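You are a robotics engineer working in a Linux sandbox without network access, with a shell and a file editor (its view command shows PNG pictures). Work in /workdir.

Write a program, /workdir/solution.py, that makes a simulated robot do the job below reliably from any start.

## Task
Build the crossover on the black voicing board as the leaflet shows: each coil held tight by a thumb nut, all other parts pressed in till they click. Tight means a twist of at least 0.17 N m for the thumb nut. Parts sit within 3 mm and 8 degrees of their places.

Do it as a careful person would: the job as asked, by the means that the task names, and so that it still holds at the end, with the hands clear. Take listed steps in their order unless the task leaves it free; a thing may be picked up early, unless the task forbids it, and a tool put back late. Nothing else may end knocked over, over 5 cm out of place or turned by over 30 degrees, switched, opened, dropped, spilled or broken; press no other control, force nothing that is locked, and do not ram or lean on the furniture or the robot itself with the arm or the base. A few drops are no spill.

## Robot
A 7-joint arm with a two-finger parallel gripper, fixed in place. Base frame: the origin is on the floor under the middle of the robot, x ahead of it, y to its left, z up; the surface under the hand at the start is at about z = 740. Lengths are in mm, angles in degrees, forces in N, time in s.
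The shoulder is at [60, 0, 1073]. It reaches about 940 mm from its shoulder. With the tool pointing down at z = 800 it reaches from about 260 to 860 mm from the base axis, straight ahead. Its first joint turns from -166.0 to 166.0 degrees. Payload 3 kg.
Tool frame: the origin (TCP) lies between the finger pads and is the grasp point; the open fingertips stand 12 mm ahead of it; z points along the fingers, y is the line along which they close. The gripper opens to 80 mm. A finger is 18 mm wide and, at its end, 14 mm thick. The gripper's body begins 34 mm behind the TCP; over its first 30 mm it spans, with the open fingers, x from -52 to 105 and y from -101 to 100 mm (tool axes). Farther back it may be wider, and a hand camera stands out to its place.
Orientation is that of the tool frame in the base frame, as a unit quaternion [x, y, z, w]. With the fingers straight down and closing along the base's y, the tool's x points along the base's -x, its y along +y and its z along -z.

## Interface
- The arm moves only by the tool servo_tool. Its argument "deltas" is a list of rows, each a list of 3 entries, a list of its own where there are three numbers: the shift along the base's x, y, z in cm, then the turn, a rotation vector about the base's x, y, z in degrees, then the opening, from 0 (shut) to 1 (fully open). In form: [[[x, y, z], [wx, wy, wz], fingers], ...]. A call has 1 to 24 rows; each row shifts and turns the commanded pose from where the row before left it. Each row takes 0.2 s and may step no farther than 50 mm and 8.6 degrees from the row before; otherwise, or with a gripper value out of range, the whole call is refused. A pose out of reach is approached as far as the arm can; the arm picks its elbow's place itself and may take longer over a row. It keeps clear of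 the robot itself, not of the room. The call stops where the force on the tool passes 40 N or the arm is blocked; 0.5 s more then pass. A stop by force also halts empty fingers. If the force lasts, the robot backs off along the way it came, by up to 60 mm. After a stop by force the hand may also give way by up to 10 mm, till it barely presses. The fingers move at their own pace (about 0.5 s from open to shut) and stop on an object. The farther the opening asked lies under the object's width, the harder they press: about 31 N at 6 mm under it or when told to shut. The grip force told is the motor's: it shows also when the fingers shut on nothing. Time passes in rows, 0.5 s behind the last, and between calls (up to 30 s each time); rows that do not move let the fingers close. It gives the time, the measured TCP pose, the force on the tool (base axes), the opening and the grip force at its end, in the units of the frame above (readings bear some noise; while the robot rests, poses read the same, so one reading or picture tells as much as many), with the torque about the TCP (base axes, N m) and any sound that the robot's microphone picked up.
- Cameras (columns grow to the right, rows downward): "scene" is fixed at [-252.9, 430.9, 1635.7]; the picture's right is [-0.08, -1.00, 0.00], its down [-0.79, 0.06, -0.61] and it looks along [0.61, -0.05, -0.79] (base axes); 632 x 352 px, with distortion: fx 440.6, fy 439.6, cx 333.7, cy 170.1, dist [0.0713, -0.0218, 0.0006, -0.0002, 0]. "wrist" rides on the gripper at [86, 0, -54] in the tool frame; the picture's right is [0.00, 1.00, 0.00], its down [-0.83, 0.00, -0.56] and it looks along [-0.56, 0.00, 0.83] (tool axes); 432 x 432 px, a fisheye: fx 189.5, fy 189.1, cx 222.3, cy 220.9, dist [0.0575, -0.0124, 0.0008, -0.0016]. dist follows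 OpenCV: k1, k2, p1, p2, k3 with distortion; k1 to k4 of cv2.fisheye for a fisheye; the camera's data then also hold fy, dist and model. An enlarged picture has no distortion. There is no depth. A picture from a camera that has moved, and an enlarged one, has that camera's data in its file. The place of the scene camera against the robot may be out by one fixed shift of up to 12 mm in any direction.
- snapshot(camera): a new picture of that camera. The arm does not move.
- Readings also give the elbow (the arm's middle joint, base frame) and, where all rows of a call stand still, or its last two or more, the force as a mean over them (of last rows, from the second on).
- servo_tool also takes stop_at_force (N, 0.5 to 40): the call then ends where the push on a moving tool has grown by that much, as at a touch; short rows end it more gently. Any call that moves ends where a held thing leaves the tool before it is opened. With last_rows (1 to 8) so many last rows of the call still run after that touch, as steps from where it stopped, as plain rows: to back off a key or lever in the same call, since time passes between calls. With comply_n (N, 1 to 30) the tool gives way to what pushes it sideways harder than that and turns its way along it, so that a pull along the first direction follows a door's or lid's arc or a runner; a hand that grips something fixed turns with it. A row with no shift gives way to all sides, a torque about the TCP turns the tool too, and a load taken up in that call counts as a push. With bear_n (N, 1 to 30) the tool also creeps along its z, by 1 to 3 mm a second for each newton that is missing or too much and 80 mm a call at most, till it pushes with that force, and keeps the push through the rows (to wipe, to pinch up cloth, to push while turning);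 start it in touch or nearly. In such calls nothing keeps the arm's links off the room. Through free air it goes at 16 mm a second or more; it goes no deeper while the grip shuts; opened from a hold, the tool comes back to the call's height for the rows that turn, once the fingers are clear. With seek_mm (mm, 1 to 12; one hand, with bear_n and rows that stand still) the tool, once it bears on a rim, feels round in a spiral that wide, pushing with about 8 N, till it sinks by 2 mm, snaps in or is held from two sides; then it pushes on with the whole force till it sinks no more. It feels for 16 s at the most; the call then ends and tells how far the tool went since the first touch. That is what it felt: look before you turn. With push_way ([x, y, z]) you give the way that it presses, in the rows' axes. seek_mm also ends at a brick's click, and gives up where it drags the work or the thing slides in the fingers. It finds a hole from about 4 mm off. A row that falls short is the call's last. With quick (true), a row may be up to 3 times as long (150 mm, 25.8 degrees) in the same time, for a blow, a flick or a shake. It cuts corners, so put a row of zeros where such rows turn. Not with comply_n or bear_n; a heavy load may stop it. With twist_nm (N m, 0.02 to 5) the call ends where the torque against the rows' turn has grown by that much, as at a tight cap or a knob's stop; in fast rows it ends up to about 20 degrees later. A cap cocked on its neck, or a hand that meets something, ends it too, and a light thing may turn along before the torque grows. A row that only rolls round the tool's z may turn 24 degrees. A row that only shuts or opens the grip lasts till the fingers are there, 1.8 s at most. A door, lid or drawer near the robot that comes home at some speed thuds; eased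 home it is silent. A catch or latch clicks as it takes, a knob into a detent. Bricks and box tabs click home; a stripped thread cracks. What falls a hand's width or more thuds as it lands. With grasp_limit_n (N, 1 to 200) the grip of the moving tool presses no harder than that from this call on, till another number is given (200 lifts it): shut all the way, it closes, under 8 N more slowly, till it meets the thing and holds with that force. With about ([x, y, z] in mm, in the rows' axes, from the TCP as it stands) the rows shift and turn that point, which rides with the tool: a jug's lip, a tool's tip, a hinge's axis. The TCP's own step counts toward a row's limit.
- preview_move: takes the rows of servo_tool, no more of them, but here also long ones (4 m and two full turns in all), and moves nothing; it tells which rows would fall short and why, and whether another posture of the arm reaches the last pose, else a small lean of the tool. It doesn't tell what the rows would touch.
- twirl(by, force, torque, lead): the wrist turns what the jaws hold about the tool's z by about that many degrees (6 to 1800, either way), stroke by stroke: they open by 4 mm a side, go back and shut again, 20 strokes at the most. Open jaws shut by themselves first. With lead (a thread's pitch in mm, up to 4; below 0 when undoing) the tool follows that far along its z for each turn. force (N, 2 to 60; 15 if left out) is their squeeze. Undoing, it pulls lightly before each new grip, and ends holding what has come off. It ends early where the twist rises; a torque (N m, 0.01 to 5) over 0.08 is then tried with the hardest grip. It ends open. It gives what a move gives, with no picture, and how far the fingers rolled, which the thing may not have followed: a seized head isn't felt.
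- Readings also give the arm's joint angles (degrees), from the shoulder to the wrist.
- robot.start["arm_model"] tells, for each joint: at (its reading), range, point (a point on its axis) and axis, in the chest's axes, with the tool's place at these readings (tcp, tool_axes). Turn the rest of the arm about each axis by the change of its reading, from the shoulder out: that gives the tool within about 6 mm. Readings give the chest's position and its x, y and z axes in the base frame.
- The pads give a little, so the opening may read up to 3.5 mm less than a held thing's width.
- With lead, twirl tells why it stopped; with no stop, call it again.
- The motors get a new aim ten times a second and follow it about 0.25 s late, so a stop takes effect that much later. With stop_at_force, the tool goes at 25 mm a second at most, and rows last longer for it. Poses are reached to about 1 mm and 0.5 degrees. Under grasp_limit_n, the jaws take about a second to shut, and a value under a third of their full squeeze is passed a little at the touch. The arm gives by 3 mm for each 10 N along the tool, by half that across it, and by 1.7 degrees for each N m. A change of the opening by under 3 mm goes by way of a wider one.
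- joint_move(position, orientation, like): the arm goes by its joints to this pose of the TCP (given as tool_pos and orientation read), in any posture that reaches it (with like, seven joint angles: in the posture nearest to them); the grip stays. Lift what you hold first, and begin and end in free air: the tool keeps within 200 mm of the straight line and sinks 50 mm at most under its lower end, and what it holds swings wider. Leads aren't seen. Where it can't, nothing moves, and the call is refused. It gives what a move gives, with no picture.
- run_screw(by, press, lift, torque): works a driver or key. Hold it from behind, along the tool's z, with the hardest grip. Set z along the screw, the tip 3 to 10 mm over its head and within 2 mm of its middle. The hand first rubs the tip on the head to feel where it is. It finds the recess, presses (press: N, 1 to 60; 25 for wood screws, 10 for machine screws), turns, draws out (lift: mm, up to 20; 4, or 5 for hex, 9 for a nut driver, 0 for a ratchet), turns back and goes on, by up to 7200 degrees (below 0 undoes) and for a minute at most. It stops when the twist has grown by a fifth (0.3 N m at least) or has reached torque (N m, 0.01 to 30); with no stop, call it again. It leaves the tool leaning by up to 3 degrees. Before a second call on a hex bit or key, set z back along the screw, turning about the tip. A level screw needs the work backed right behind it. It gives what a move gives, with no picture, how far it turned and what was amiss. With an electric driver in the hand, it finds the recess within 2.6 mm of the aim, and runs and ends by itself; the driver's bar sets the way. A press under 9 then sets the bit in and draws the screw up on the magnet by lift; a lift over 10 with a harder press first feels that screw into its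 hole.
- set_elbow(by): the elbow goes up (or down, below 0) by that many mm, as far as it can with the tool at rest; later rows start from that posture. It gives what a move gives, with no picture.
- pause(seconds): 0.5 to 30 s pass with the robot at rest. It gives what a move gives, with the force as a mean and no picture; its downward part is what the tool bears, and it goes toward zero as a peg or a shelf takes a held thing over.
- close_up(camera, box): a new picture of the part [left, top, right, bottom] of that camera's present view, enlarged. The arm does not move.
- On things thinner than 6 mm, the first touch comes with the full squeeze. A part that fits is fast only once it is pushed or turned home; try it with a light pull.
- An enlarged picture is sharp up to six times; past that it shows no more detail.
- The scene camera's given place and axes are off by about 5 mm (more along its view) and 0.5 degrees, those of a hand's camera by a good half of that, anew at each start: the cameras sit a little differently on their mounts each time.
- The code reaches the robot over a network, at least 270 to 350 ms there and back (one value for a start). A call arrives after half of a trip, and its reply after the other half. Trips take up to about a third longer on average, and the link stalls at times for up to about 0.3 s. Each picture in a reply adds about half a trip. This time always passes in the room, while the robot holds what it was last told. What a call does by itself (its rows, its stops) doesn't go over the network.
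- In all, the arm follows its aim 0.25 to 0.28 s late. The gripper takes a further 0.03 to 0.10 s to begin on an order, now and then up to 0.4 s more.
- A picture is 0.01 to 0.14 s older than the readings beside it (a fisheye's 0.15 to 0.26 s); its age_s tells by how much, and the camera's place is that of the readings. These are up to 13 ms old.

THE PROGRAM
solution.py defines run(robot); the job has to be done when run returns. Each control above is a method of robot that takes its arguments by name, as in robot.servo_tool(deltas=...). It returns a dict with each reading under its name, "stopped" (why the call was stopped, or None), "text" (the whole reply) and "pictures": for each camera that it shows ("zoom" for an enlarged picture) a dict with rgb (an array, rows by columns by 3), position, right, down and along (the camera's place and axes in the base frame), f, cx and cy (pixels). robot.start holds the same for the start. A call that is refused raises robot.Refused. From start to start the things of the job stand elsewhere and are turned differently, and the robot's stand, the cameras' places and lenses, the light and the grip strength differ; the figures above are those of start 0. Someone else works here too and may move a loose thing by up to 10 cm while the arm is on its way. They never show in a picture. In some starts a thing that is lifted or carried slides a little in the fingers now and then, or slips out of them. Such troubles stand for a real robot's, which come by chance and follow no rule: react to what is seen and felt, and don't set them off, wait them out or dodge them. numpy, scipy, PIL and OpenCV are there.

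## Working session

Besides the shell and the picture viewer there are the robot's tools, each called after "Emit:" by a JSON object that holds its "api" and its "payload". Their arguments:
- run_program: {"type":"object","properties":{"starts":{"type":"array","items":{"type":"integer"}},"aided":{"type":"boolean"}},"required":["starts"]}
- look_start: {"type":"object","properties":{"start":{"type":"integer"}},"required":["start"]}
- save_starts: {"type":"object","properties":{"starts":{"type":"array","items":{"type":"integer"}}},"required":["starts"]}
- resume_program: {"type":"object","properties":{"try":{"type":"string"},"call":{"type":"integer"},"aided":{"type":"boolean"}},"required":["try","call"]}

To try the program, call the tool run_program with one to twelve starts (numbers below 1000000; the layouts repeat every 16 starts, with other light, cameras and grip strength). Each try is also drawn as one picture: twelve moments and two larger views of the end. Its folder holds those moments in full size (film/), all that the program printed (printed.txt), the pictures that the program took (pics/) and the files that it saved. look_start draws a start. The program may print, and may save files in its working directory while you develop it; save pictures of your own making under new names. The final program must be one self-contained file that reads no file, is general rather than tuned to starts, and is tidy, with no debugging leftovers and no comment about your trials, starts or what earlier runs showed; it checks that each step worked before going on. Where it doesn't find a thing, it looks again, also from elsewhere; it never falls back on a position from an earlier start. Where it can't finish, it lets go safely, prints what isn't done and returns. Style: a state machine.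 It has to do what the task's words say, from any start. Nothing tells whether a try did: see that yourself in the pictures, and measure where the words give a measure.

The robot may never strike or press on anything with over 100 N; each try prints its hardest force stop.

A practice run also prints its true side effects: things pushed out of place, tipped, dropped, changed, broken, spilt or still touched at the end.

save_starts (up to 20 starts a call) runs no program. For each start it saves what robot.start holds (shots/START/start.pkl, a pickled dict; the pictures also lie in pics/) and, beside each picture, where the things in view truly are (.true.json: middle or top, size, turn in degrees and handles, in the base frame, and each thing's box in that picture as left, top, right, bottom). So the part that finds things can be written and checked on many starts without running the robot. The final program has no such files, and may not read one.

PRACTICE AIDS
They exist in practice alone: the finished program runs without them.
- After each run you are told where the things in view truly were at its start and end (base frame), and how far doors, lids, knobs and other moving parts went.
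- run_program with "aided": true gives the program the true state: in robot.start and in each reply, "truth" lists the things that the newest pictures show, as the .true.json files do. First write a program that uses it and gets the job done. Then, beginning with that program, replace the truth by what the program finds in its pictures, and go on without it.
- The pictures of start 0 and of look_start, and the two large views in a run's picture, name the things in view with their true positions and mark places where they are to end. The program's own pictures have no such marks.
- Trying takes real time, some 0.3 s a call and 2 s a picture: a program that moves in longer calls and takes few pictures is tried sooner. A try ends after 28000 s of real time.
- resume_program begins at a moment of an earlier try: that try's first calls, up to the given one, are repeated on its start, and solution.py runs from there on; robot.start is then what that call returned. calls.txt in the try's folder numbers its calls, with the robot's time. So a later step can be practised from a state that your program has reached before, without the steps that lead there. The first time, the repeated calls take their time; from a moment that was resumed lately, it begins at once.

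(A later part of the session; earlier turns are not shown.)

Emit:
{"api": "run_program", "payload": {"starts": [0,1,2,3,4,5,6,7,8,9,10,11], "aided": true}}

```text
start 0: the program ran to its end; ended at 2191 s after 735 calls; force stops 0; side effects: none; picture: runs/029_start0/film.png
truly, at the start (base frame, mm): cream coil middle [199.0, 693.0, 753.0], turned -158.0 degrees; orange coil middle [273.0, 619.0, 751.0], turned 54.0 degrees; grey coil middle [147.0, 461.0, 749.0], turned 80.0 degrees; white resistor middle [200.0, 312.0, 746.0], turned -156.0 degrees; green resistor middle [363.0, 559.0, 746.0], turned -51.0 degrees; white resistor middle [411.0, 119.0, 746.0], turned 105.0 degrees; terminal block middle [623.0, 78.0, 752.0], turned -47.0 degrees; terminal block middle [451.0, 222.0, 752.0], turned 121.0 degrees; terminal block middle [498.0, 83.0, 752.0], turned -162.0 degrees; thumb nut middle [177.0, 517.0, 747.0], turned 141.0 degrees; thumb nut middle [117.0, 363.0, 747.0], turned 30.0 degrees; thumb nut middle [101.0, 516.0, 747.0], turned 5.0 degrees; red capacitor middle [585.0, 263.0, 767.0], turned -45.0 degrees; blue capacitor middle [635.0, 214.0, 764.0], turned -45.0 degrees; yellow capacitor middle [596.0, 177.0, 762.0], turned -45.0 degrees; round capacitor middle [547.0, 227.0, 770.0], turned -45.0 degrees
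truly, at the end (base frame, mm): cream coil middle [327.0, 501.0, 771.0], turned 124.0 degrees; orange coil middle [385.0, 442.0, 769.0], turned 130.0 degrees; grey coil middle [435.0, 393.0, 767.0], turned 67.0 degrees; white resistor middle [363.0, 283.0, 768.0], turned -45.0 degrees; green resistor middle [314.0, 332.0, 768.0], turned -45.0 degrees; white resistor middle [264.0, 382.0, 768.0], turned 135.0 degrees; terminal block middle [263.0, 477.0, 770.0], turned -45.0 degrees; terminal block middle [229.0, 443.0, 770.0], turned 135.0 degrees; terminal block middle [417.0, 246.0, 770.0], turned -45.0 degrees; thumb nut middle [385.0, 442.0, 787.0], turned 98.0 degrees; thumb nut middle [435.0, 392.0, 784.0], turned -41.0 degrees; thumb nut middle [327.0, 501.0, 791.0], turned -67.0 degrees; red capacitor middle [303.0, 431.0, 779.0], turned -45.0 degrees; blue capacitor middle [351.0, 383.0, 776.0], turned -45.0 degrees; yellow capacitor middle [392.0, 342.0, 774.0], turned -45.0 degrees; round capacitor middle [491.0, 340.0, 782.0], turned -45.0 degrees
left 0 cpu 301 min 59 MB 281 elbow,j3 [1189.2, 49.8]

start 1: the program ran to its end; ended at 1893 s after 655 calls; force stops 0; side effects: none; picture: runs/029_start1/film.png
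truly, at the start (base frame, mm): cream coil middle [233.0, 840.0, 753.0], turned -56.0 degrees; orange coil middle [297.0, 693.0, 751.0], turned -71.0 degrees; grey coil middle [100.0, 647.0, 749.0], turned -31.0 degrees; white resistor middle [157.0, 776.0, 746.0], turned 165.0 degrees; green resistor middle [290.0, 421.0, 746.0], turned 85.0 degrees; white resistor middle [501.0, 319.0, 746.0], turned -153.0 degrees; terminal block middle [410.0, 358.0, 752.0], turned -171.0 degrees; terminal block middle [635.0, 151.0, 752.0], turned -112.0 degrees; terminal block middle [735.0, 437.0, 752.0], turned -168.0 degrees; thumb nut middle [221.0, 606.0, 747.0], turned -174.0 degrees; thumb nut middle [178.0, 500.0, 747.0], turned -14.0 degrees; thumb nut middle [168.0, 625.0, 747.0], turned -36.0 degrees; red capacitor middle [656.0, 404.0, 767.0], turned -45.0 degrees; blue capacitor middle [706.0, 355.0, 764.0], turned -45.0 degrees; yellow capacitor middle [667.0, 319.0, 762.0], turned -45.0 degrees; round capacitor middle [631.0, 272.0, 767.0], turned 155.0 degrees
truly, at the end (base frame, mm): cream coil middle [397.0, 642.0, 771.0], turned -127.0 degrees; orange coil middle [456.0, 584.0, 769.0], turned 34.0 degrees; grey coil middle [505.0, 533.0, 767.0], turned 73.0 degrees; white resistor middle [434.0, 424.0, 768.0], turned -45.0 degrees; green resistor middle [384.0, 474.0, 769.0], turned 135.0 degrees; white resistor middle [335.0, 523.0, 769.0], turned -45.0 degrees; terminal block middle [488.0, 387.0, 770.0], turned 136.0 degrees; terminal block middle [300.0, 584.0, 770.0], turned 135.0 degrees; terminal block middle [334.0, 618.0, 770.0], turned 135.0 degrees; thumb nut middle [397.0, 642.0, 791.0], turned 127.0 degrees; thumb nut middle [506.0,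 534.0, 784.0], turned -115.0 degrees; thumb nut middle [456.0, 583.0, 787.0], turned -142.0 degrees; red capacitor middle [374.0, 572.0, 779.0], turned -45.0 degrees; blue capacitor middle [421.0, 524.0, 776.0], turned 135.0 degrees; yellow capacitor middle [462.0, 484.0, 773.0], turned -45.0 degrees; round capacitor middle [518.0, 438.0, 783.0], turned -45.0 degrees
left 0 cpu 189 min 46 MB 300 elbow,j3 [1068.8, 50.4]

start 2: the program ran to its end; ended at 1867 s after 615 calls; force stops 0; side effects: none; picture: runs/029_start2/film.png
truly, at the start (base frame, mm): cream coil middle [285.0, 690.0, 753.0], turned -6.0 degrees; orange coil middle [406.0, 625.0, 751.0], turned 111.0 degrees; grey coil middle [152.0, 550.0, 749.0], turned 130.0 degrees; white resistor middle [239.0, 243.0, 746.0], turned -85.0 degrees; green resistor middle [319.0, 554.0, 746.0], turned 83.0 degrees; white resistor middle [192.0, 301.0, 746.0], turned -10.0 degrees; terminal block middle [526.0, 32.0, 752.0], turned 46.0 degrees; terminal block middle [407.0, 134.0, 752.0], turned 100.0 degrees; terminal block middle [474.0, 7.0, 752.0], turned 130.0 degrees; thumb nut middle [226.0, 567.0, 747.0], turned 127.0 degrees; thumb nut middle [181.0, 425.0, 747.0], turned -80.0 degrees; thumb nut middle [114.0, 639.0, 747.0], turned -131.0 degrees; red capacitor middle [621.0, 228.0, 767.0], turned -45.0 degrees; blue capacitor middle [670.0, 178.0, 764.0], turned -45.0 degrees; yellow capacitor middle [631.0, 142.0, 762.0], turned -45.0 degrees; round capacitor middle [581.0, 226.0, 767.0], turned 9.0 degrees
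truly, at the end (base frame, mm): cream coil middle [362.0, 466.0, 771.0], turned -18.0 degrees; orange coil middle [420.0, 407.0, 769.0], turned -142.0 degrees; grey coil middle [470.0, 357.0, 767.0], turned 111.0 degrees; white resistor middle [300.0, 346.0, 768.0], turned -45.0 degrees; green resistor middle [349.0, 297.0, 768.0], turned 135.0 degrees; white resistor middle [399.0, 247.0, 769.0], turned 135.0 degrees; terminal block middle [453.0, 211.0, 770.0], turned 135.0 degrees; terminal block middle [298.0, 441.0, 770.0], turned 135.0 degrees; terminal block middle [264.0, 407.0, 770.0], turned 135.0 degrees; thumb nut middle [421.0, 407.0, 787.0], turned 88.0 degrees; thumb nut middle [362.0, 465.0, 791.0], turned 176.0 degrees; thumb nut middle [470.0, 357.0, 784.0], turned 130.0 degrees; red capacitor middle [339.0, 395.0, 780.0], turned -45.0 degrees; blue capacitor middle [386.0, 348.0, 776.0], turned -45.0 degrees; yellow capacitor middle [427.0, 307.0, 774.0], turned -45.0 degrees; round capacitor middle [484.0, 261.0, 782.0], turned 135.0 degrees
left 0 cpu 216 min 48 MB 283 elbow,j3 [1175.5, 55.7]

start 3: the program ran to its end; ended at 1485 s after 554 calls; force stops 0; side effects: none; picture: runs/029_start3/film.png
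truly, at the start (base frame, mm): cream coil middle [267.0, 806.0, 753.0], turned 125.0 degrees; orange coil middle [235.0, 672.0, 751.0], turned -43.0 degrees; grey coil middle [95.0, 718.0, 749.0], turned -14.0 degrees; white resistor middle [181.0, 565.0, 746.0], turned -173.0 degrees; green resistor middle [262.0, 322.0, 746.0], turned -168.0 degrees; white resistor middle [528.0, 79.0, 746.0], turned 19.0 degrees; terminal block middle [426.0, 184.0, 752.0], turned -40.0 degrees; terminal block middle [418.0, 244.0, 752.0], turned -4.0 degrees; terminal block middle [293.0, 269.0, 752.0], turned -87.0 degrees; thumb nut middle [125.0, 618.0, 747.0], turned 170.0 degrees; thumb nut middle [141.0, 419.0, 747.0], turned 9.0 degrees; thumb nut middle [96.0, 574.0, 747.0], turned -112.0 degrees; red capacitor middle [586.0, 334.0, 767.0], turned -44.0 degrees; blue capacitor middle [635.0, 284.0, 764.0], turned -45.0 degrees; yellow capacitor middle [596.0, 248.0, 762.0], turned -45.0 degrees; round capacitor middle [568.0, 305.0, 774.0], turned -36.0 degrees
truly, at the end (base frame, mm): cream coil middle [267.0, 806.0, 753.0], turned 125.0 degrees; orange coil middle [235.0, 672.0, 751.0], turned -43.0 degrees; grey coil middle [95.0, 718.0, 749.0], turned -14.0 degrees; white resistor middle [264.0, 453.0, 768.0], turned 135.0 degrees; green resistor middle [314.0, 403.0, 769.0], turned -45.0 degrees; white resistor middle [363.0, 354.0, 769.0], turned 135.0 degrees; terminal block middle [229.0, 513.0, 770.0], turned -45.0 degrees; terminal block middle [263.0, 547.0, 770.0], turned -45.0 degrees; terminal block middle [548.0, 96.0, 747.0], turned -121.0 degrees; thumb nut middle [125.0, 618.0, 747.0], turned 170.0 degrees; thumb nut middle [141.0, 419.0, 747.0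], turned 9.0 degrees; thumb nut middle [96.0, 574.0, 747.0], turned -112.0 degrees; red capacitor middle [586.0, 334.0, 767.0], turned -44.0 degrees; blue capacitor middle [635.0, 284.0, 764.0], turned -45.0 degrees; yellow capacitor middle [596.0, 248.0, 762.0], turned -45.0 degrees; round capacitor middle [568.0, 305.0, 774.0], turned -36.0 degrees
left 12 cpu 394 min 43 MB 254 elbow,j3 [1263.8, 54.8]

start 4: the program ran to its end; ended at 2667 s after 906 calls; force stops 0; side effects: none; picture: runs/029_start4/film.png
truly, at the start (base frame, mm): cream coil middle [545.0, 447.0, 753.0], turned 102.0 degrees; orange coil middle [659.0, 322.0, 751.0], turned 97.0 degrees; grey coil middle [585.0, 349.0, 749.0], turned -80.0 degrees; white resistor middle [410.0, 456.0, 746.0], turned -125.0 degrees; green resistor middle [333.0, 17.0, 746.0], turned -52.0 degrees; white resistor middle [362.0, 100.0, 746.0], turned -100.0 degrees; terminal block middle [438.0, -155.0, 752.0], turned 62.0 degrees; terminal block middle [683.0, -107.0, 752.0], turned -145.0 degrees; terminal block middle [408.0, -232.0, 752.0], turned -13.0 degrees; thumb nut middle [450.0, 291.0, 747.0], turned 106.0 degrees; thumb nut middle [491.0, 374.0, 747.0], turned 1.0 degrees; thumb nut middle [329.0, 200.0, 747.0], turned 67.0 degrees; red capacitor middle [600.0, -128.0, 767.0], turned -90.0 degrees; blue capacitor middle [600.0, -198.0, 764.0], turned -90.0 degrees; yellow capacitor middle [547.0, -196.0, 762.0], turned -90.0 degrees; round capacitor middle [487.0, -203.0, 767.0], turned 86.0 degrees
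truly, at the end (base frame, mm): cream coil middle [585.0, 223.0, 771.0], turned 71.0 degrees; orange coil middle [585.0, 140.0, 769.0], turned 100.0 degrees; grey coil middle [585.0, 71.0, 767.0], turned -81.0 degrees; white resistor middle [457.0, 43.0, 768.0], turned -90.0 degrees; green resistor middle [457.0, 113.0, 768.0], turned 90.0 degrees; white resistor middle [457.0, 183.0, 768.0], turned -90.0 degrees; terminal block middle [475.0, 251.0, 770.0], turned 90.0 degrees; terminal block middle [523.0, 251.0, 770.0], turned 90.0 degrees; terminal block middle [469.0, -21.0, 770.0], turned 90.0 degrees; thumb nut middle [585.0, 70.0, 784.0], turned -35.0 degrees; thumb nut middle [585.0, 140.0, 787.0], turned -168.0 degrees; thumb nut middle [585.0, 223.0, 791.0], turned 11.0 degrees; red capacitor middle [519.0, 190.0, 778.0], turned -90.0 degrees; blue capacitor middle [519.0, 123.0, 775.0], turned -90.0 degrees; yellow capacitor middle [519.0, 65.0, 773.0], turned -90.0 degrees; round capacitor middle [527.0, -7.0, 783.0], turned 90.0 degrees
left 0 cpu 323 min 63 MB 311 elbow,j3 [1196.0, 114.1]

start 5: the program ran to its end; ended at 1968 s after 791 calls; force stops 0; side effects: none; picture: runs/029_start5/film.png
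truly, at the start (base frame, mm): cream coil middle [733.0, 493.0, 753.0], turned 167.0 degrees; orange coil middle [706.0, 347.0, 751.0], turned -74.0 degrees; grey coil middle [588.0, 465.0, 749.0], turned 10.0 degrees; white resistor middle [517.0, 551.0, 746.0], turned 23.0 degrees; green resistor middle [376.0, 266.0, 746.0], turned -85.0 degrees; white resistor middle [423.0, 93.0, 746.0], turned 88.0 degrees; terminal block middle [381.0, 117.0, 752.0], turned -29.0 degrees; terminal block middle [453.0, -69.0, 752.0], turned -96.0 degrees; terminal block middle [547.0, -260.0, 752.0], turned -171.0 degrees; thumb nut middle [623.0, 330.0, 747.0], turned -165.0 degrees; thumb nut middle [493.0, 360.0, 747.0], turned -96.0 degrees; thumb nut middle [398.0, 348.0, 747.0], turned 174.0 degrees; red capacitor middle [650.0, -128.0, 767.0], turned -90.0 degrees; blue capacitor middle [650.0, -198.0, 764.0], turned -90.0 degrees; yellow capacitor middle [597.0, -196.0, 762.0], turned -90.0 degrees; round capacitor middle [582.0, -157.0, 768.0], turned 139.0 degrees
truly, at the end (base frame, mm): cream coil middle [733.0, 493.0, 753.0], turned 167.0 degrees; orange coil middle [706.0, 347.0, 751.0], turned -74.0 degrees; grey coil middle [588.0, 465.0, 749.0], turned 10.0 degrees; white resistor middle [507.0, 43.0, 769.0], turned -90.0 degrees; green resistor middle [507.0, 113.0, 768.0], turned -90.0 degrees; white resistor middle [507.0, 184.0, 768.0], turned 90.0 degrees; terminal block middle [457.0, 166.0, 752.0], turned 14.0 degrees; terminal block middle [395.0, 258.0, 747.0], turned -120.0 degrees; terminal block middle [573.0, 251.0, 770.0], turned 89.0 degrees; thumb nut middle [623.0, 330.0, 747.0], turned -165.0 degrees; thumb nut middle [493.0, 360.0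, 747.0], turned -96.0 degrees; thumb nut middle [398.0, 348.0, 747.0], turned 174.0 degrees; red capacitor middle [650.0, -128.0, 767.0], turned -90.0 degrees; blue capacitor middle [650.0, -198.0, 764.0], turned -90.0 degrees; yellow capacitor middle [597.0, -196.0, 762.0], turned -90.0 degrees; round capacitor middle [582.0, -157.0, 768.0], turned 139.0 degrees
left 13 cpu 504 min 56 MB 273 elbow,j3 [1191.8, 53.0]

start 6: the program ran to its end; ended at 1558 s after 518 calls; force stops 0; side effects: none; picture: runs/029_start6/film.png
truly, at the start (base frame, mm): cream coil middle [87.0, 835.0, 753.0], turned -37.0 degrees; orange coil middle [184.0, 688.0, 751.0], turned -46.0 degrees; grey coil middle [97.0, 625.0, 749.0], turned 45.0 degrees; white resistor middle [15.0, 623.0, 746.0], turned 146.0 degrees; green resistor middle [0.0, 481.0, 746.0], turned -141.0 degrees; white resistor middle [188.0, 302.0, 746.0], turned -97.0 degrees; terminal block middle [250.0, 223.0, 752.0], turned 40.0 degrees; terminal block middle [419.0, 515.0, 752.0], turned -88.0 degrees; terminal block middle [488.0, 436.0, 752.0], turned -135.0 degrees; thumb nut middle [76.0, 481.0, 747.0], turned -46.0 degrees; thumb nut middle [41.0, 559.0, 747.0], turned 85.0 degrees; thumb nut middle [-77.0, 589.0, 747.0], turned 71.0 degrees; red capacitor middle [515.0, 334.0, 767.0], turned -44.0 degrees; blue capacitor middle [564.0, 284.0, 764.0], turned -45.0 degrees; yellow capacitor middle [525.0, 248.0, 762.0], turned -45.0 degrees; round capacitor middle [500.0, 304.0, 774.0], turned -54.0 degrees
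truly, at the end (base frame, mm): cream coil middle [87.0, 835.0, 753.0], turned -37.0 degrees; orange coil middle [184.0, 688.0, 751.0], turned -46.0 degrees; grey coil middle [97.0, 625.0, 749.0], turned 45.0 degrees; white resistor middle [15.0, 623.0, 746.0], turned 146.0 degrees; green resistor middle [-8.0, 496.0, 746.0], turned -91.0 degrees; white resistor middle [194.0, 453.0, 769.0], turned -45.0 degrees; terminal block middle [250.0, 223.0, 752.0], turned 40.0 degrees; terminal block middle [419.0, 515.0, 752.0], turned -88.0 degrees; terminal block middle [488.0, 436.0, 752.0], turned -135.0 degrees; thumb nut middle [76.0, 481.0, 747.0], turned -46.0 degrees; thumb nut middle [41.0, 559.0, 747.0], turned 85.0 degrees; thumb nut middle [-77.0, 589.0, 747.0], turned 71.0 degrees; red capacitor middle [515.0, 334.0, 767.0], turned -44.0 degrees; blue capacitor middle [564.0, 284.0, 764.0], turned -45.0 degrees; yellow capacitor middle [525.0, 248.0, 762.0], turned -45.0 degrees; round capacitor middle [500.0, 304.0, 774.0], turned -54.0 degrees
left 16 cpu 614 min 55 MB 271 elbow,j3 [1249.3, 40.5]

start 7: the program ran to its end; ended at 1650 s after 634 calls; force stops 0; side effects: none; picture: runs/029_start7/film.png
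truly, at the start (base frame, mm): cream coil middle [791.0, 430.0, 753.0], turned -84.0 degrees; orange coil middle [610.0, 341.0, 751.0], turned 96.0 degrees; grey coil middle [659.0, 423.0, 749.0], turned 111.0 degrees; white resistor middle [695.0, 283.0, 746.0], turned 129.0 degrees; green resistor middle [406.0, 255.0, 746.0], turned 98.0 degrees; white resistor middle [403.0, -24.0, 746.0], turned 133.0 degrees; terminal block middle [418.0, -96.0, 752.0], turned 41.0 degrees; terminal block middle [428.0, -229.0, 752.0], turned 14.0 degrees; terminal block middle [453.0, -356.0, 752.0], turned -114.0 degrees; thumb nut middle [553.0, 309.0, 747.0], turned -29.0 degrees; thumb nut middle [489.0, 340.0, 747.0], turned 177.0 degrees; thumb nut middle [535.0, 369.0, 747.0], turned -99.0 degrees; red capacitor middle [650.0, -178.0, 767.0], turned -90.0 degrees; blue capacitor middle [650.0, -248.0, 764.0], turned -90.0 degrees; yellow capacitor middle [597.0, -246.0, 762.0], turned -90.0 degrees; round capacitor middle [597.0, -176.0, 770.0], turned -90.0 degrees
truly, at the end (base frame, mm): cream coil middle [791.0, 430.0, 753.0], turned -84.0 degrees; orange coil middle [610.0, 341.0, 751.0], turned 96.0 degrees; grey coil middle [659.0, 423.0, 749.0], turned 111.0 degrees; white resistor middle [507.0, -7.0, 769.0], turned 90.0 degrees; white resistor middle [507.0, 133.0, 768.0], turned 90.0 degrees; terminal block middle [525.0, 201.0, 770.0], turned 90.0 degrees; terminal block middle [573.0, 201.0, 770.0], turned 90.0 degrees; terminal block middle [436.0, -330.0, 751.0], turned -60.0 degrees; thumb nut middle [489.0, 340.0, 747.0], turned 177.0 degrees; thumb nut middle [535.0, 369.0, 747.0], turned -99.0 degrees; red capacitor middle [650.0, -178.0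, 767.0], turned -90.0 degrees; blue capacitor middle [650.0, -248.0, 764.0], turned -90.0 degrees; yellow capacitor middle [597.0, -246.0, 762.0], turned -90.0 degrees; round capacitor middle [597.0, -176.0, 770.0], turned -90.0 degrees; round capacitor middle [542.0, -176.0, 770.0], turned -90.0 degrees
left 12 cpu 474 min 49 MB 298 elbow,j3 [1046.8, 115.7]

start 8: the program ran to its end; ended at 2099 s after 687 calls; force stops 0; side effects: none; picture: runs/029_start8/film.png
truly, at the start (base frame, mm): cream coil middle [272.0, 829.0, 753.0], turned 75.0 degrees; orange coil middle [255.0, 705.0, 751.0], turned 55.0 degrees; grey coil middle [150.0, 653.0, 749.0], turned 66.0 degrees; white resistor middle [116.0, 582.0, 746.0], turned -103.0 degrees; green resistor middle [150.0, 450.0, 746.0], turned -29.0 degrees; white resistor middle [346.0, 296.0, 746.0], turned 19.0 degrees; terminal block middle [525.0, 88.0, 752.0], turned 42.0 degrees; terminal block middle [395.0, 210.0, 752.0], turned 158.0 degrees; terminal block middle [476.0, 250.0, 752.0], turned 169.0 degrees; thumb nut middle [264.0, 431.0, 747.0], turned -13.0 degrees; thumb nut middle [172.0, 498.0, 747.0], turned -69.0 degrees; thumb nut middle [91.0, 628.0, 747.0], turned 45.0 degrees; red capacitor middle [621.0, 369.0, 767.0], turned -45.0 degrees; blue capacitor middle [670.0, 320.0, 764.0], turned -45.0 degrees; yellow capacitor middle [631.0, 284.0, 762.0], turned -45.0 degrees; round capacitor middle [582.0, 333.0, 770.0], turned -45.0 degrees
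truly, at the end (base frame, mm): cream coil middle [362.0, 607.0, 771.0], turned 97.0 degrees; orange coil middle [420.0, 549.0, 769.0], turned -11.0 degrees; grey coil middle [470.0, 498.0, 767.0], turned -8.0 degrees; white resistor middle [399.0, 389.0, 768.0], turned -45.0 degrees; green resistor middle [349.0, 439.0, 768.0], turned -45.0 degrees; white resistor middle [300.0, 488.0, 768.0], turned 135.0 degrees; terminal block middle [453.0, 352.0, 770.0], turned 135.0 degrees; terminal block middle [264.0, 549.0, 770.0], turned 135.0 degrees; terminal block middle [298.0, 583.0, 770.0], turned 135.0 degrees; thumb nut middle [362.0, 607.0, 791.0], turned 6.0 degrees; thumb nut middle [421.0, 548.0, 787.0], turned -167.0 degrees; thumb nut middle [470.0, 499.0, 784.0], turned -22.0 degrees; red capacitor middle [338.0, 537.0, 779.0], turned -45.0 degrees; blue capacitor middle [386.0, 489.0, 776.0], turned -45.0 degrees; yellow capacitor middle [427.0, 448.0, 774.0], turned -45.0 degrees; round capacitor middle [526.0, 445.0, 782.0], turned -45.0 degrees
left 0 cpu 270 min 53 MB 299 elbow,j3 [1081.9, 126.9]

start 9: the program ran to its end; ended at 3162 s after 1077 calls; force stops 0; side effects: none; picture: runs/029_start9/film.png
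truly, at the start (base frame, mm): cream coil middle [146.0, 783.0, 753.0], turned 170.0 degrees; orange coil middle [107.0, 700.0, 751.0], turned 78.0 degrees; grey coil middle [26.0, 752.0, 749.0], turned -38.0 degrees; white resistor middle [67.0, 597.0, 746.0], turned 38.0 degrees; green resistor middle [116.0, 378.0, 746.0], turned -42.0 degrees; white resistor middle [239.0, 289.0, 746.0], turned -5.0 degrees; terminal block middle [550.0, 399.0, 752.0], turned -176.0 degrees; terminal block middle [317.0, 215.0, 752.0], turned 1.0 degrees; terminal block middle [358.0, 102.0, 752.0], turned -178.0 degrees; thumb nut middle [226.0, 674.0, 747.0], turned -121.0 degrees; thumb nut middle [81.0, 510.0, 747.0], turned -24.0 degrees; thumb nut middle [41.0, 668.0, 747.0], turned 67.0 degrees; red capacitor middle [515.0, 334.0, 767.0], turned -45.0 degrees; blue capacitor middle [564.0, 284.0, 764.0], turned -45.0 degrees; yellow capacitor middle [525.0, 248.0, 762.0], turned -45.0 degrees; round capacitor middle [476.0, 298.0, 770.0], turned -45.0 degrees
truly, at the end (base frame, mm): cream coil middle [256.0, 572.0, 771.0], turned 4.0 degrees; orange coil middle [315.0, 513.0, 769.0], turned 0.0 degrees; grey coil middle [364.0, 463.0, 767.0], turned 68.0 degrees; white resistor middle [194.0, 453.0, 769.0], turned -45.0 degrees; green resistor middle [243.0, 403.0, 768.0], turned -45.0 degrees; white resistor middle [293.0, 354.0, 768.0], turned 135.0 degrees; terminal block middle [158.0, 513.0, 770.0], turned 135.0 degrees; terminal block middle [192.0, 547.0, 770.0], turned -45.0 degrees; terminal block middle [346.0, 317.0, 770.0], turned -46.0 degrees; thumb nut middle [364.0, 463.0, 784.0], turned -164.0 degrees; thumb nut middle [256.0, 571.0, 791.0],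 turned -126.0 degrees; thumb nut middle [315.0, 513.0, 787.0], turned 85.0 degrees; red capacitor middle [233.0, 501.0, 779.0], turned -45.0 degrees; blue capacitor middle [280.0, 454.0, 777.0], turned -45.0 degrees; yellow capacitor middle [321.0, 413.0, 774.0], turned 135.0 degrees; round capacitor middle [377.0, 367.0, 782.0], turned 135.0 degrees
left 0 cpu 559 min 75 MB 357 elbow,j3 [1106.0, 116.1]

start 10: the program ran to its end; ended at 2525 s after 934 calls; force stops 0; side effects: none; picture: runs/029_start10/film.png
truly, at the start (base frame, mm): cream coil middle [700.0, -130.0, 753.0], turned -143.0 degrees; orange coil middle [560.0, -138.0, 751.0], turned -51.0 degrees; grey coil middle [635.0, -170.0, 749.0], turned 62.0 degrees; white resistor middle [278.0, -122.0, 746.0], turned -148.0 degrees; green resistor middle [149.0, -243.0, 746.0], turned -100.0 degrees; white resistor middle [48.0, -468.0, 746.0], turned 86.0 degrees; terminal block middle [227.0, -222.0, 752.0], turned 29.0 degrees; terminal block middle [230.0, -699.0, 752.0], turned 71.0 degrees; terminal block middle [266.0, -518.0, 752.0], turned -100.0 degrees; thumb nut middle [451.0, -145.0, 747.0], turned 164.0 degrees; thumb nut middle [387.0, -51.0, 747.0], turned 3.0 degrees; thumb nut middle [485.0, -56.0, 747.0], turned -41.0 degrees; red capacitor middle [228.0, -550.0, 767.0], turned -135.0 degrees; blue capacitor middle [178.0, -600.0, 764.0], turned -135.0 degrees; yellow capacitor middle [142.0, -561.0, 762.0], turned -135.0 degrees; round capacitor middle [192.0, -511.0, 770.0], turned -135.0 degrees
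truly, at the end (base frame, mm): cream coil middle [465.0, -292.0, 771.0], turned 99.0 degrees; orange coil middle [406.0, -350.0, 769.0], turned -176.0 degrees; grey coil middle [357.0, -400.0, 767.0], turned -99.0 degrees; white resistor middle [247.0, -328.0, 768.0], turned 45.0 degrees; green resistor middle [297.0, -279.0, 768.0], turned -135.0 degrees; white resistor middle [347.0, -229.0, 768.0], turned -135.0 degrees; terminal block middle [441.0, -228.0, 770.0], turned 45.0 degrees; terminal block middle [407.0, -194.0, 770.0], turned -135.0 degrees; terminal block middle [211.0, -382.0, 770.0], turned -135.0 degrees; thumb nut middle [465.0, -291.0, 791.0], turned -24.0 degrees; thumb nut middle [407.0, -350.0, 787.0], turned 23.0 degrees; thumb nut middle [357.0, -400.0, 784.0], turned -169.0 degrees; red capacitor middle [395.0, -268.0, 779.0], turned -135.0 degrees; blue capacitor middle [348.0, -315.0, 775.0], turned -135.0 degrees; yellow capacitor middle [307.0, -357.0, 773.0], turned -135.0 degrees; round capacitor middle [304.0, -455.0, 781.0], turned -135.0 degrees
left 0 cpu 346 min 64 MB 297 elbow,j3 [1151.2, 146.0]

start 11: the program ran to its end; ended at 1708 s after 619 calls; force stops 0; side effects: none; picture: runs/029_start11/film.png
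truly, at the start (base frame, mm): cream coil middle [170.0, 795.0, 753.0], turned 123.0 degrees; orange coil middle [286.0, 797.0, 751.0], turned 27.0 degrees; grey coil middle [34.0, 688.0, 749.0], turned -162.0 degrees; white resistor middle [210.0, 507.0, 746.0], turned -22.0 degrees; green resistor middle [317.0, 435.0, 746.0], turned 143.0 degrees; white resistor middle [383.0, 336.0, 746.0], turned -111.0 degrees; terminal block middle [664.0, 513.0, 752.0], turned 139.0 degrees; terminal block middle [573.0, 564.0, 752.0], turned 152.0 degrees; terminal block middle [372.0, 394.0, 752.0], turned 86.0 degrees; thumb nut middle [177.0, 686.0, 747.0], turned 59.0 degrees; thumb nut middle [146.0, 725.0, 747.0], turned -64.0 degrees; thumb nut middle [152.0, 541.0, 747.0], turned -98.0 degrees; red capacitor middle [621.0, 440.0, 767.0], turned -45.0 degrees; blue capacitor middle [670.0, 390.0, 764.0], turned -45.0 degrees; yellow capacitor middle [632.0, 354.0, 762.0], turned -46.0 degrees; round capacitor middle [602.0, 357.0, 767.0], turned -136.0 degrees
truly, at the end (base frame, mm): cream coil middle [170.0, 795.0, 753.0], turned 123.0 degrees; orange coil middle [286.0, 797.0, 751.0], turned 27.0 degrees; grey coil middle [34.0, 688.0, 749.0], turned -162.0 degrees; white resistor middle [399.0, 460.0, 769.0], turned -45.0 degrees; green resistor middle [349.0, 509.0, 769.0], turned -45.0 degrees; white resistor middle [300.0, 559.0, 769.0], turned -45.0 degrees; terminal block middle [664.0, 513.0, 752.0], turned 139.0 degrees; terminal block middle [232.0, 469.0, 747.0], turned 60.0 degrees; terminal block middle [298.0, 653.0, 770.0], turned -45.0 degrees; thumb nut middle [177.0, 686.0, 747.0], turned 59.0 degrees; thumb nut middle [146.0, 725.0,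 747.0], turned -64.0 degrees; thumb nut middle [152.0, 541.0, 747.0], turned -98.0 degrees; red capacitor middle [621.0, 440.0, 767.0], turned -45.0 degrees
left 13 cpu 501 min 51 MB 311 elbow,j3 [1161.0, 39.0]
```

```bash
cd /workdir; for s in 0 1 2 3 4 5 6 7 8 9 10 11; do echo "== $s"; awk '/in place/{last=$1} /INDUCED|fell/{print "  after",last,substr($0,1,130)} !/^ |^>|in place|not done/{print "  after",last,$0}' runs/029_start$s/log.txt | uniq -c | cut -c1-150 | head -40; done
```

```text
== 0
      1   after HIGH:     INDUCED DROP cream coil [-109.6   59.7   67.3] yaw 150 tilt 0
      1   after HIGH:     fell TRUE [-25.8  15.9 -70.1] yaw -72 tilt 44
      1   after HIGH: carry: induced drop
      1   after L3:     INDUCED DOUBT
== 1
      1   after C1:     INDUCED DROP blue capacitor [63.9 28.2 60.3] yaw 180 tilt 0
      1   after C1:     fell TRUE [ 30.1  -7.7 -86.4] yaw 25 tilt 71
      1   after C1: carry: induced drop
== 2
      1   after      INDUCED DROP white resistor [ -56.3 -111.6   43.3] yaw 165 tilt 1
      1   after      fell TRUE [  9.4 -30.4 -95.3] yaw -10 tilt 0
      1   after  carry: induced drop
      1   after R1:     INDUCED DOUBT
      1   after L1: pick: the fingers met something
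== 3
      1   after IN:     INDUCED DROP terminal block [136.2 -56.1  49.1] yaw -180 tilt 0
      1   after IN:     fell TRUE [ -38.5 -118.2 -101.5] yaw 92 tilt 90
      1   after IN: carry: induced drop
      1   after IN: set_down: the terminal block will not lie so that it can be fitted
== 4
      1   after R3:     INDUCED DROP terminal block [-63.9  59.4  63.8] yaw 31 tilt 0
      1   after R3:     fell TRUE [ 26.1  18.1 -92.8] yaw -81 tilt 0
      1   after R3: carry: induced drop
      1   after R3:     INDUCED DOUBT
      1   after L3:     INDUCED DROP thumb nut [-186.7   18.6   62.4] yaw 31 tilt 0
      1   after L3:     fell TRUE [  -9.    -5.8 -110.7] yaw 97 tilt 0
      1   after L3: carry: induced drop
      1   after C3: pick: the hand did not get to its place
      1   after C3:     INDUCED DROP round capacitor [231.4  27.7  81.5] yaw -163 tilt 81
      1   after C3:     fell TRUE [ 168.  -127.  -123.9] yaw -128 tilt 90
      1   after C3: carry: induced drop
      1   after C3:     INDUCED DOUBT
== 5
      1   after      INDUCED DROP white resistor [ -18.4 -110.2   42.7] yaw 179 tilt 0
      1   after      fell TRUE [ 15.3 -15.7 -92.5] yaw -180 tilt 0
      1   after  carry: induced drop
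      1   after  pick: the fingers met something
      1   after      INDUCED DOUBT
      1   after R1:     INDUCED DOUBT
      1   after R3:     INDUCED DROP terminal block [-63.1 -94.8  49. ] yaw -60 tilt 3
      1   after R3:     fell TRUE [ 11.6 -24.3 -98. ] yaw 74 tilt 0
      1   after R3: carry: induced drop
      1   after LOW:     INDUCED DROP terminal block [ -3.5 -49.5  50.7] yaw 178 tilt 0
      1   after LOW:     fell TRUE [-20.5  18.1 -84. ] yaw -82 tilt 90
      1   after LOW: carry: induced drop
      1   after LOW: set_down: the terminal block will not lie so that it can be fitted
== 6
      1   after      INDUCED DROP white resistor [  -1.2 -134.7   44.2] yaw 147 tilt 0
      1   after      fell TRUE [ 22.9 -23.8 -93.7] yaw -13 tilt 0
      1   after  carry: induced drop
      1   after  inspect: the white resistor is not where it seemed to be
      1   after R1: set_down: the green resistor will not lie so that it can be fitted
== 7
      1   after IN:     INDUCED DROP terminal block [135.1 -54.7  51. ] yaw 180 tilt 0
      1   after IN:     fell TRUE [110.4 -96.9 -96.6] yaw -132 tilt 180
      1   after IN: carry: induced drop
      1   after IN: pick: the fingers closed to 0.1 mm on the terminal block
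      1   after IN: set_down: the terminal block will not lie so that it can be fitted
== 8
      1   after R2:     INDUCED DOUBT
      1   after L1:     INDUCED DROP orange coil [-194.9   62.6   64.7] yaw 69 tilt 0
      1   after L1:     fell TRUE [ -28.6   -4.9 -105.8] yaw 149 tilt 0
      1   after L1: carry: induced drop
      1   after L1: carry: stopped in row 7: the held thing left the tool; the commanded pose is now the measured one
      1   after C4:     INDUCED DROP round capacitor [243.9  33.7  81.2] yaw -56 tilt 65
      1   after C4:     fell TRUE [-120.8   36.5  -95.2] yaw -16 tilt 0
      1   after C4: carry: induced drop
      1   after C4: inspect: the round capacitor is not where it seemed to be
== 9
      1   after R2:     INDUCED DROP white resistor [  74.3 -100.2   44.5] yaw -53 tilt 0
      1   after R2:     fell TRUE [  3.2 -15.3 -81.7] yaw -179 tilt 28
      1   after R2: carry: induced drop
      1   after R2: inspect: the white resistor is not where it seemed to be
      1   after LOW:     INDUCED DROP terminal block [-136.9  -48.9   50. ] yaw 0 tilt 1
      1   after LOW:     fell TRUE [  1.3  45.6 -80.1] yaw 90 tilt 0
      1   after LOW: carry: induced drop
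      2   after LOW: inspect: the terminal block is not where it seemed to be
      1   after IN:     INDUCED DROP terminal block [162.  -68.5  51.4] yaw 163 tilt 1
      1   after IN:     fell TRUE [ 18.4  -8.2 -98.7] yaw -11 tilt 0
      1   after IN: carry: induced drop
      1   after L1:     INDUCED DROP orange coil [-91.7  68.7  66.2] yaw -12 tilt 0
      1   after L1:     fell TRUE [-211.3  -24.4  -94.8] yaw -135 tilt 0
      1   after L1: carry: induced drop
      1   after C2:     INDUCED DROP yellow capacitor [250.   70.3  57.7] yaw -180 tilt 0
      1   after C2:     fell TRUE [ 27.3  11.5 -92.5] yaw 88 tilt 90
      1   after C2: carry: induced drop
      1   after C4:     INDUCED DROP round capacitor [136.1   6.9  64.4] yaw -0 tilt 0
      1   after C4:     fell TRUE [  54.3    2.7 -103.5] yaw -164 tilt 90
      1   after C4: carry: induced drop
      2   after C4: inspect: the round capacitor is not where it seemed to be
== 10
      1   after R3:     INDUCED DROP terminal block [-51.2  80.6  67.1] yaw -173 tilt 0
      1   after R3:     fell TRUE [  35.    50.9 -115.2] yaw 17 tilt 0
      1   after R3: carry: induced drop
      1   after HIGH:     INDUCED DROP cream coil [-139.5   75.3   66.9] yaw -9 tilt 0
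      1   after HIGH:     fell TRUE [-13.8   4.3 -83.8] yaw -44 tilt 0
      1   after HIGH: carry: induced drop
      1   after L1:     INDUCED DROP orange coil [-188.1   50.8   65.9] yaw 74 tilt 0
      1   after L1:     fell TRUE [ -15.8   -6.6 -107.7] yaw 48 tilt 0
      1   after L1: carry: induced drop
      1   after C2:     INDUCED DOUBT
      1   after C3:     INDUCED DOUBT
== 11
      1   after R1:     INDUCED DROP green resistor [ 12.6 -96.9  43.9] yaw -177 tilt 0
      1   after R1:     fell TRUE [  6.9 -19.2 -92.9] yaw -178 tilt 0
      1   after R1: carry: induced drop
      1   after R1: inspect: the white resistor is not where it seemed to be
      1   after LOW:     INDUCED DROP terminal block [-136.6  -50.1   63.7] yaw 180 tilt 0
      1   after LOW:     fell TRUE [  0.9  49.7 -93.1] yaw 90 tilt 0
      1   after LOW: carry: induced drop
      1   after LOW: set_down: the terminal block will not lie so that it can be fitted
```

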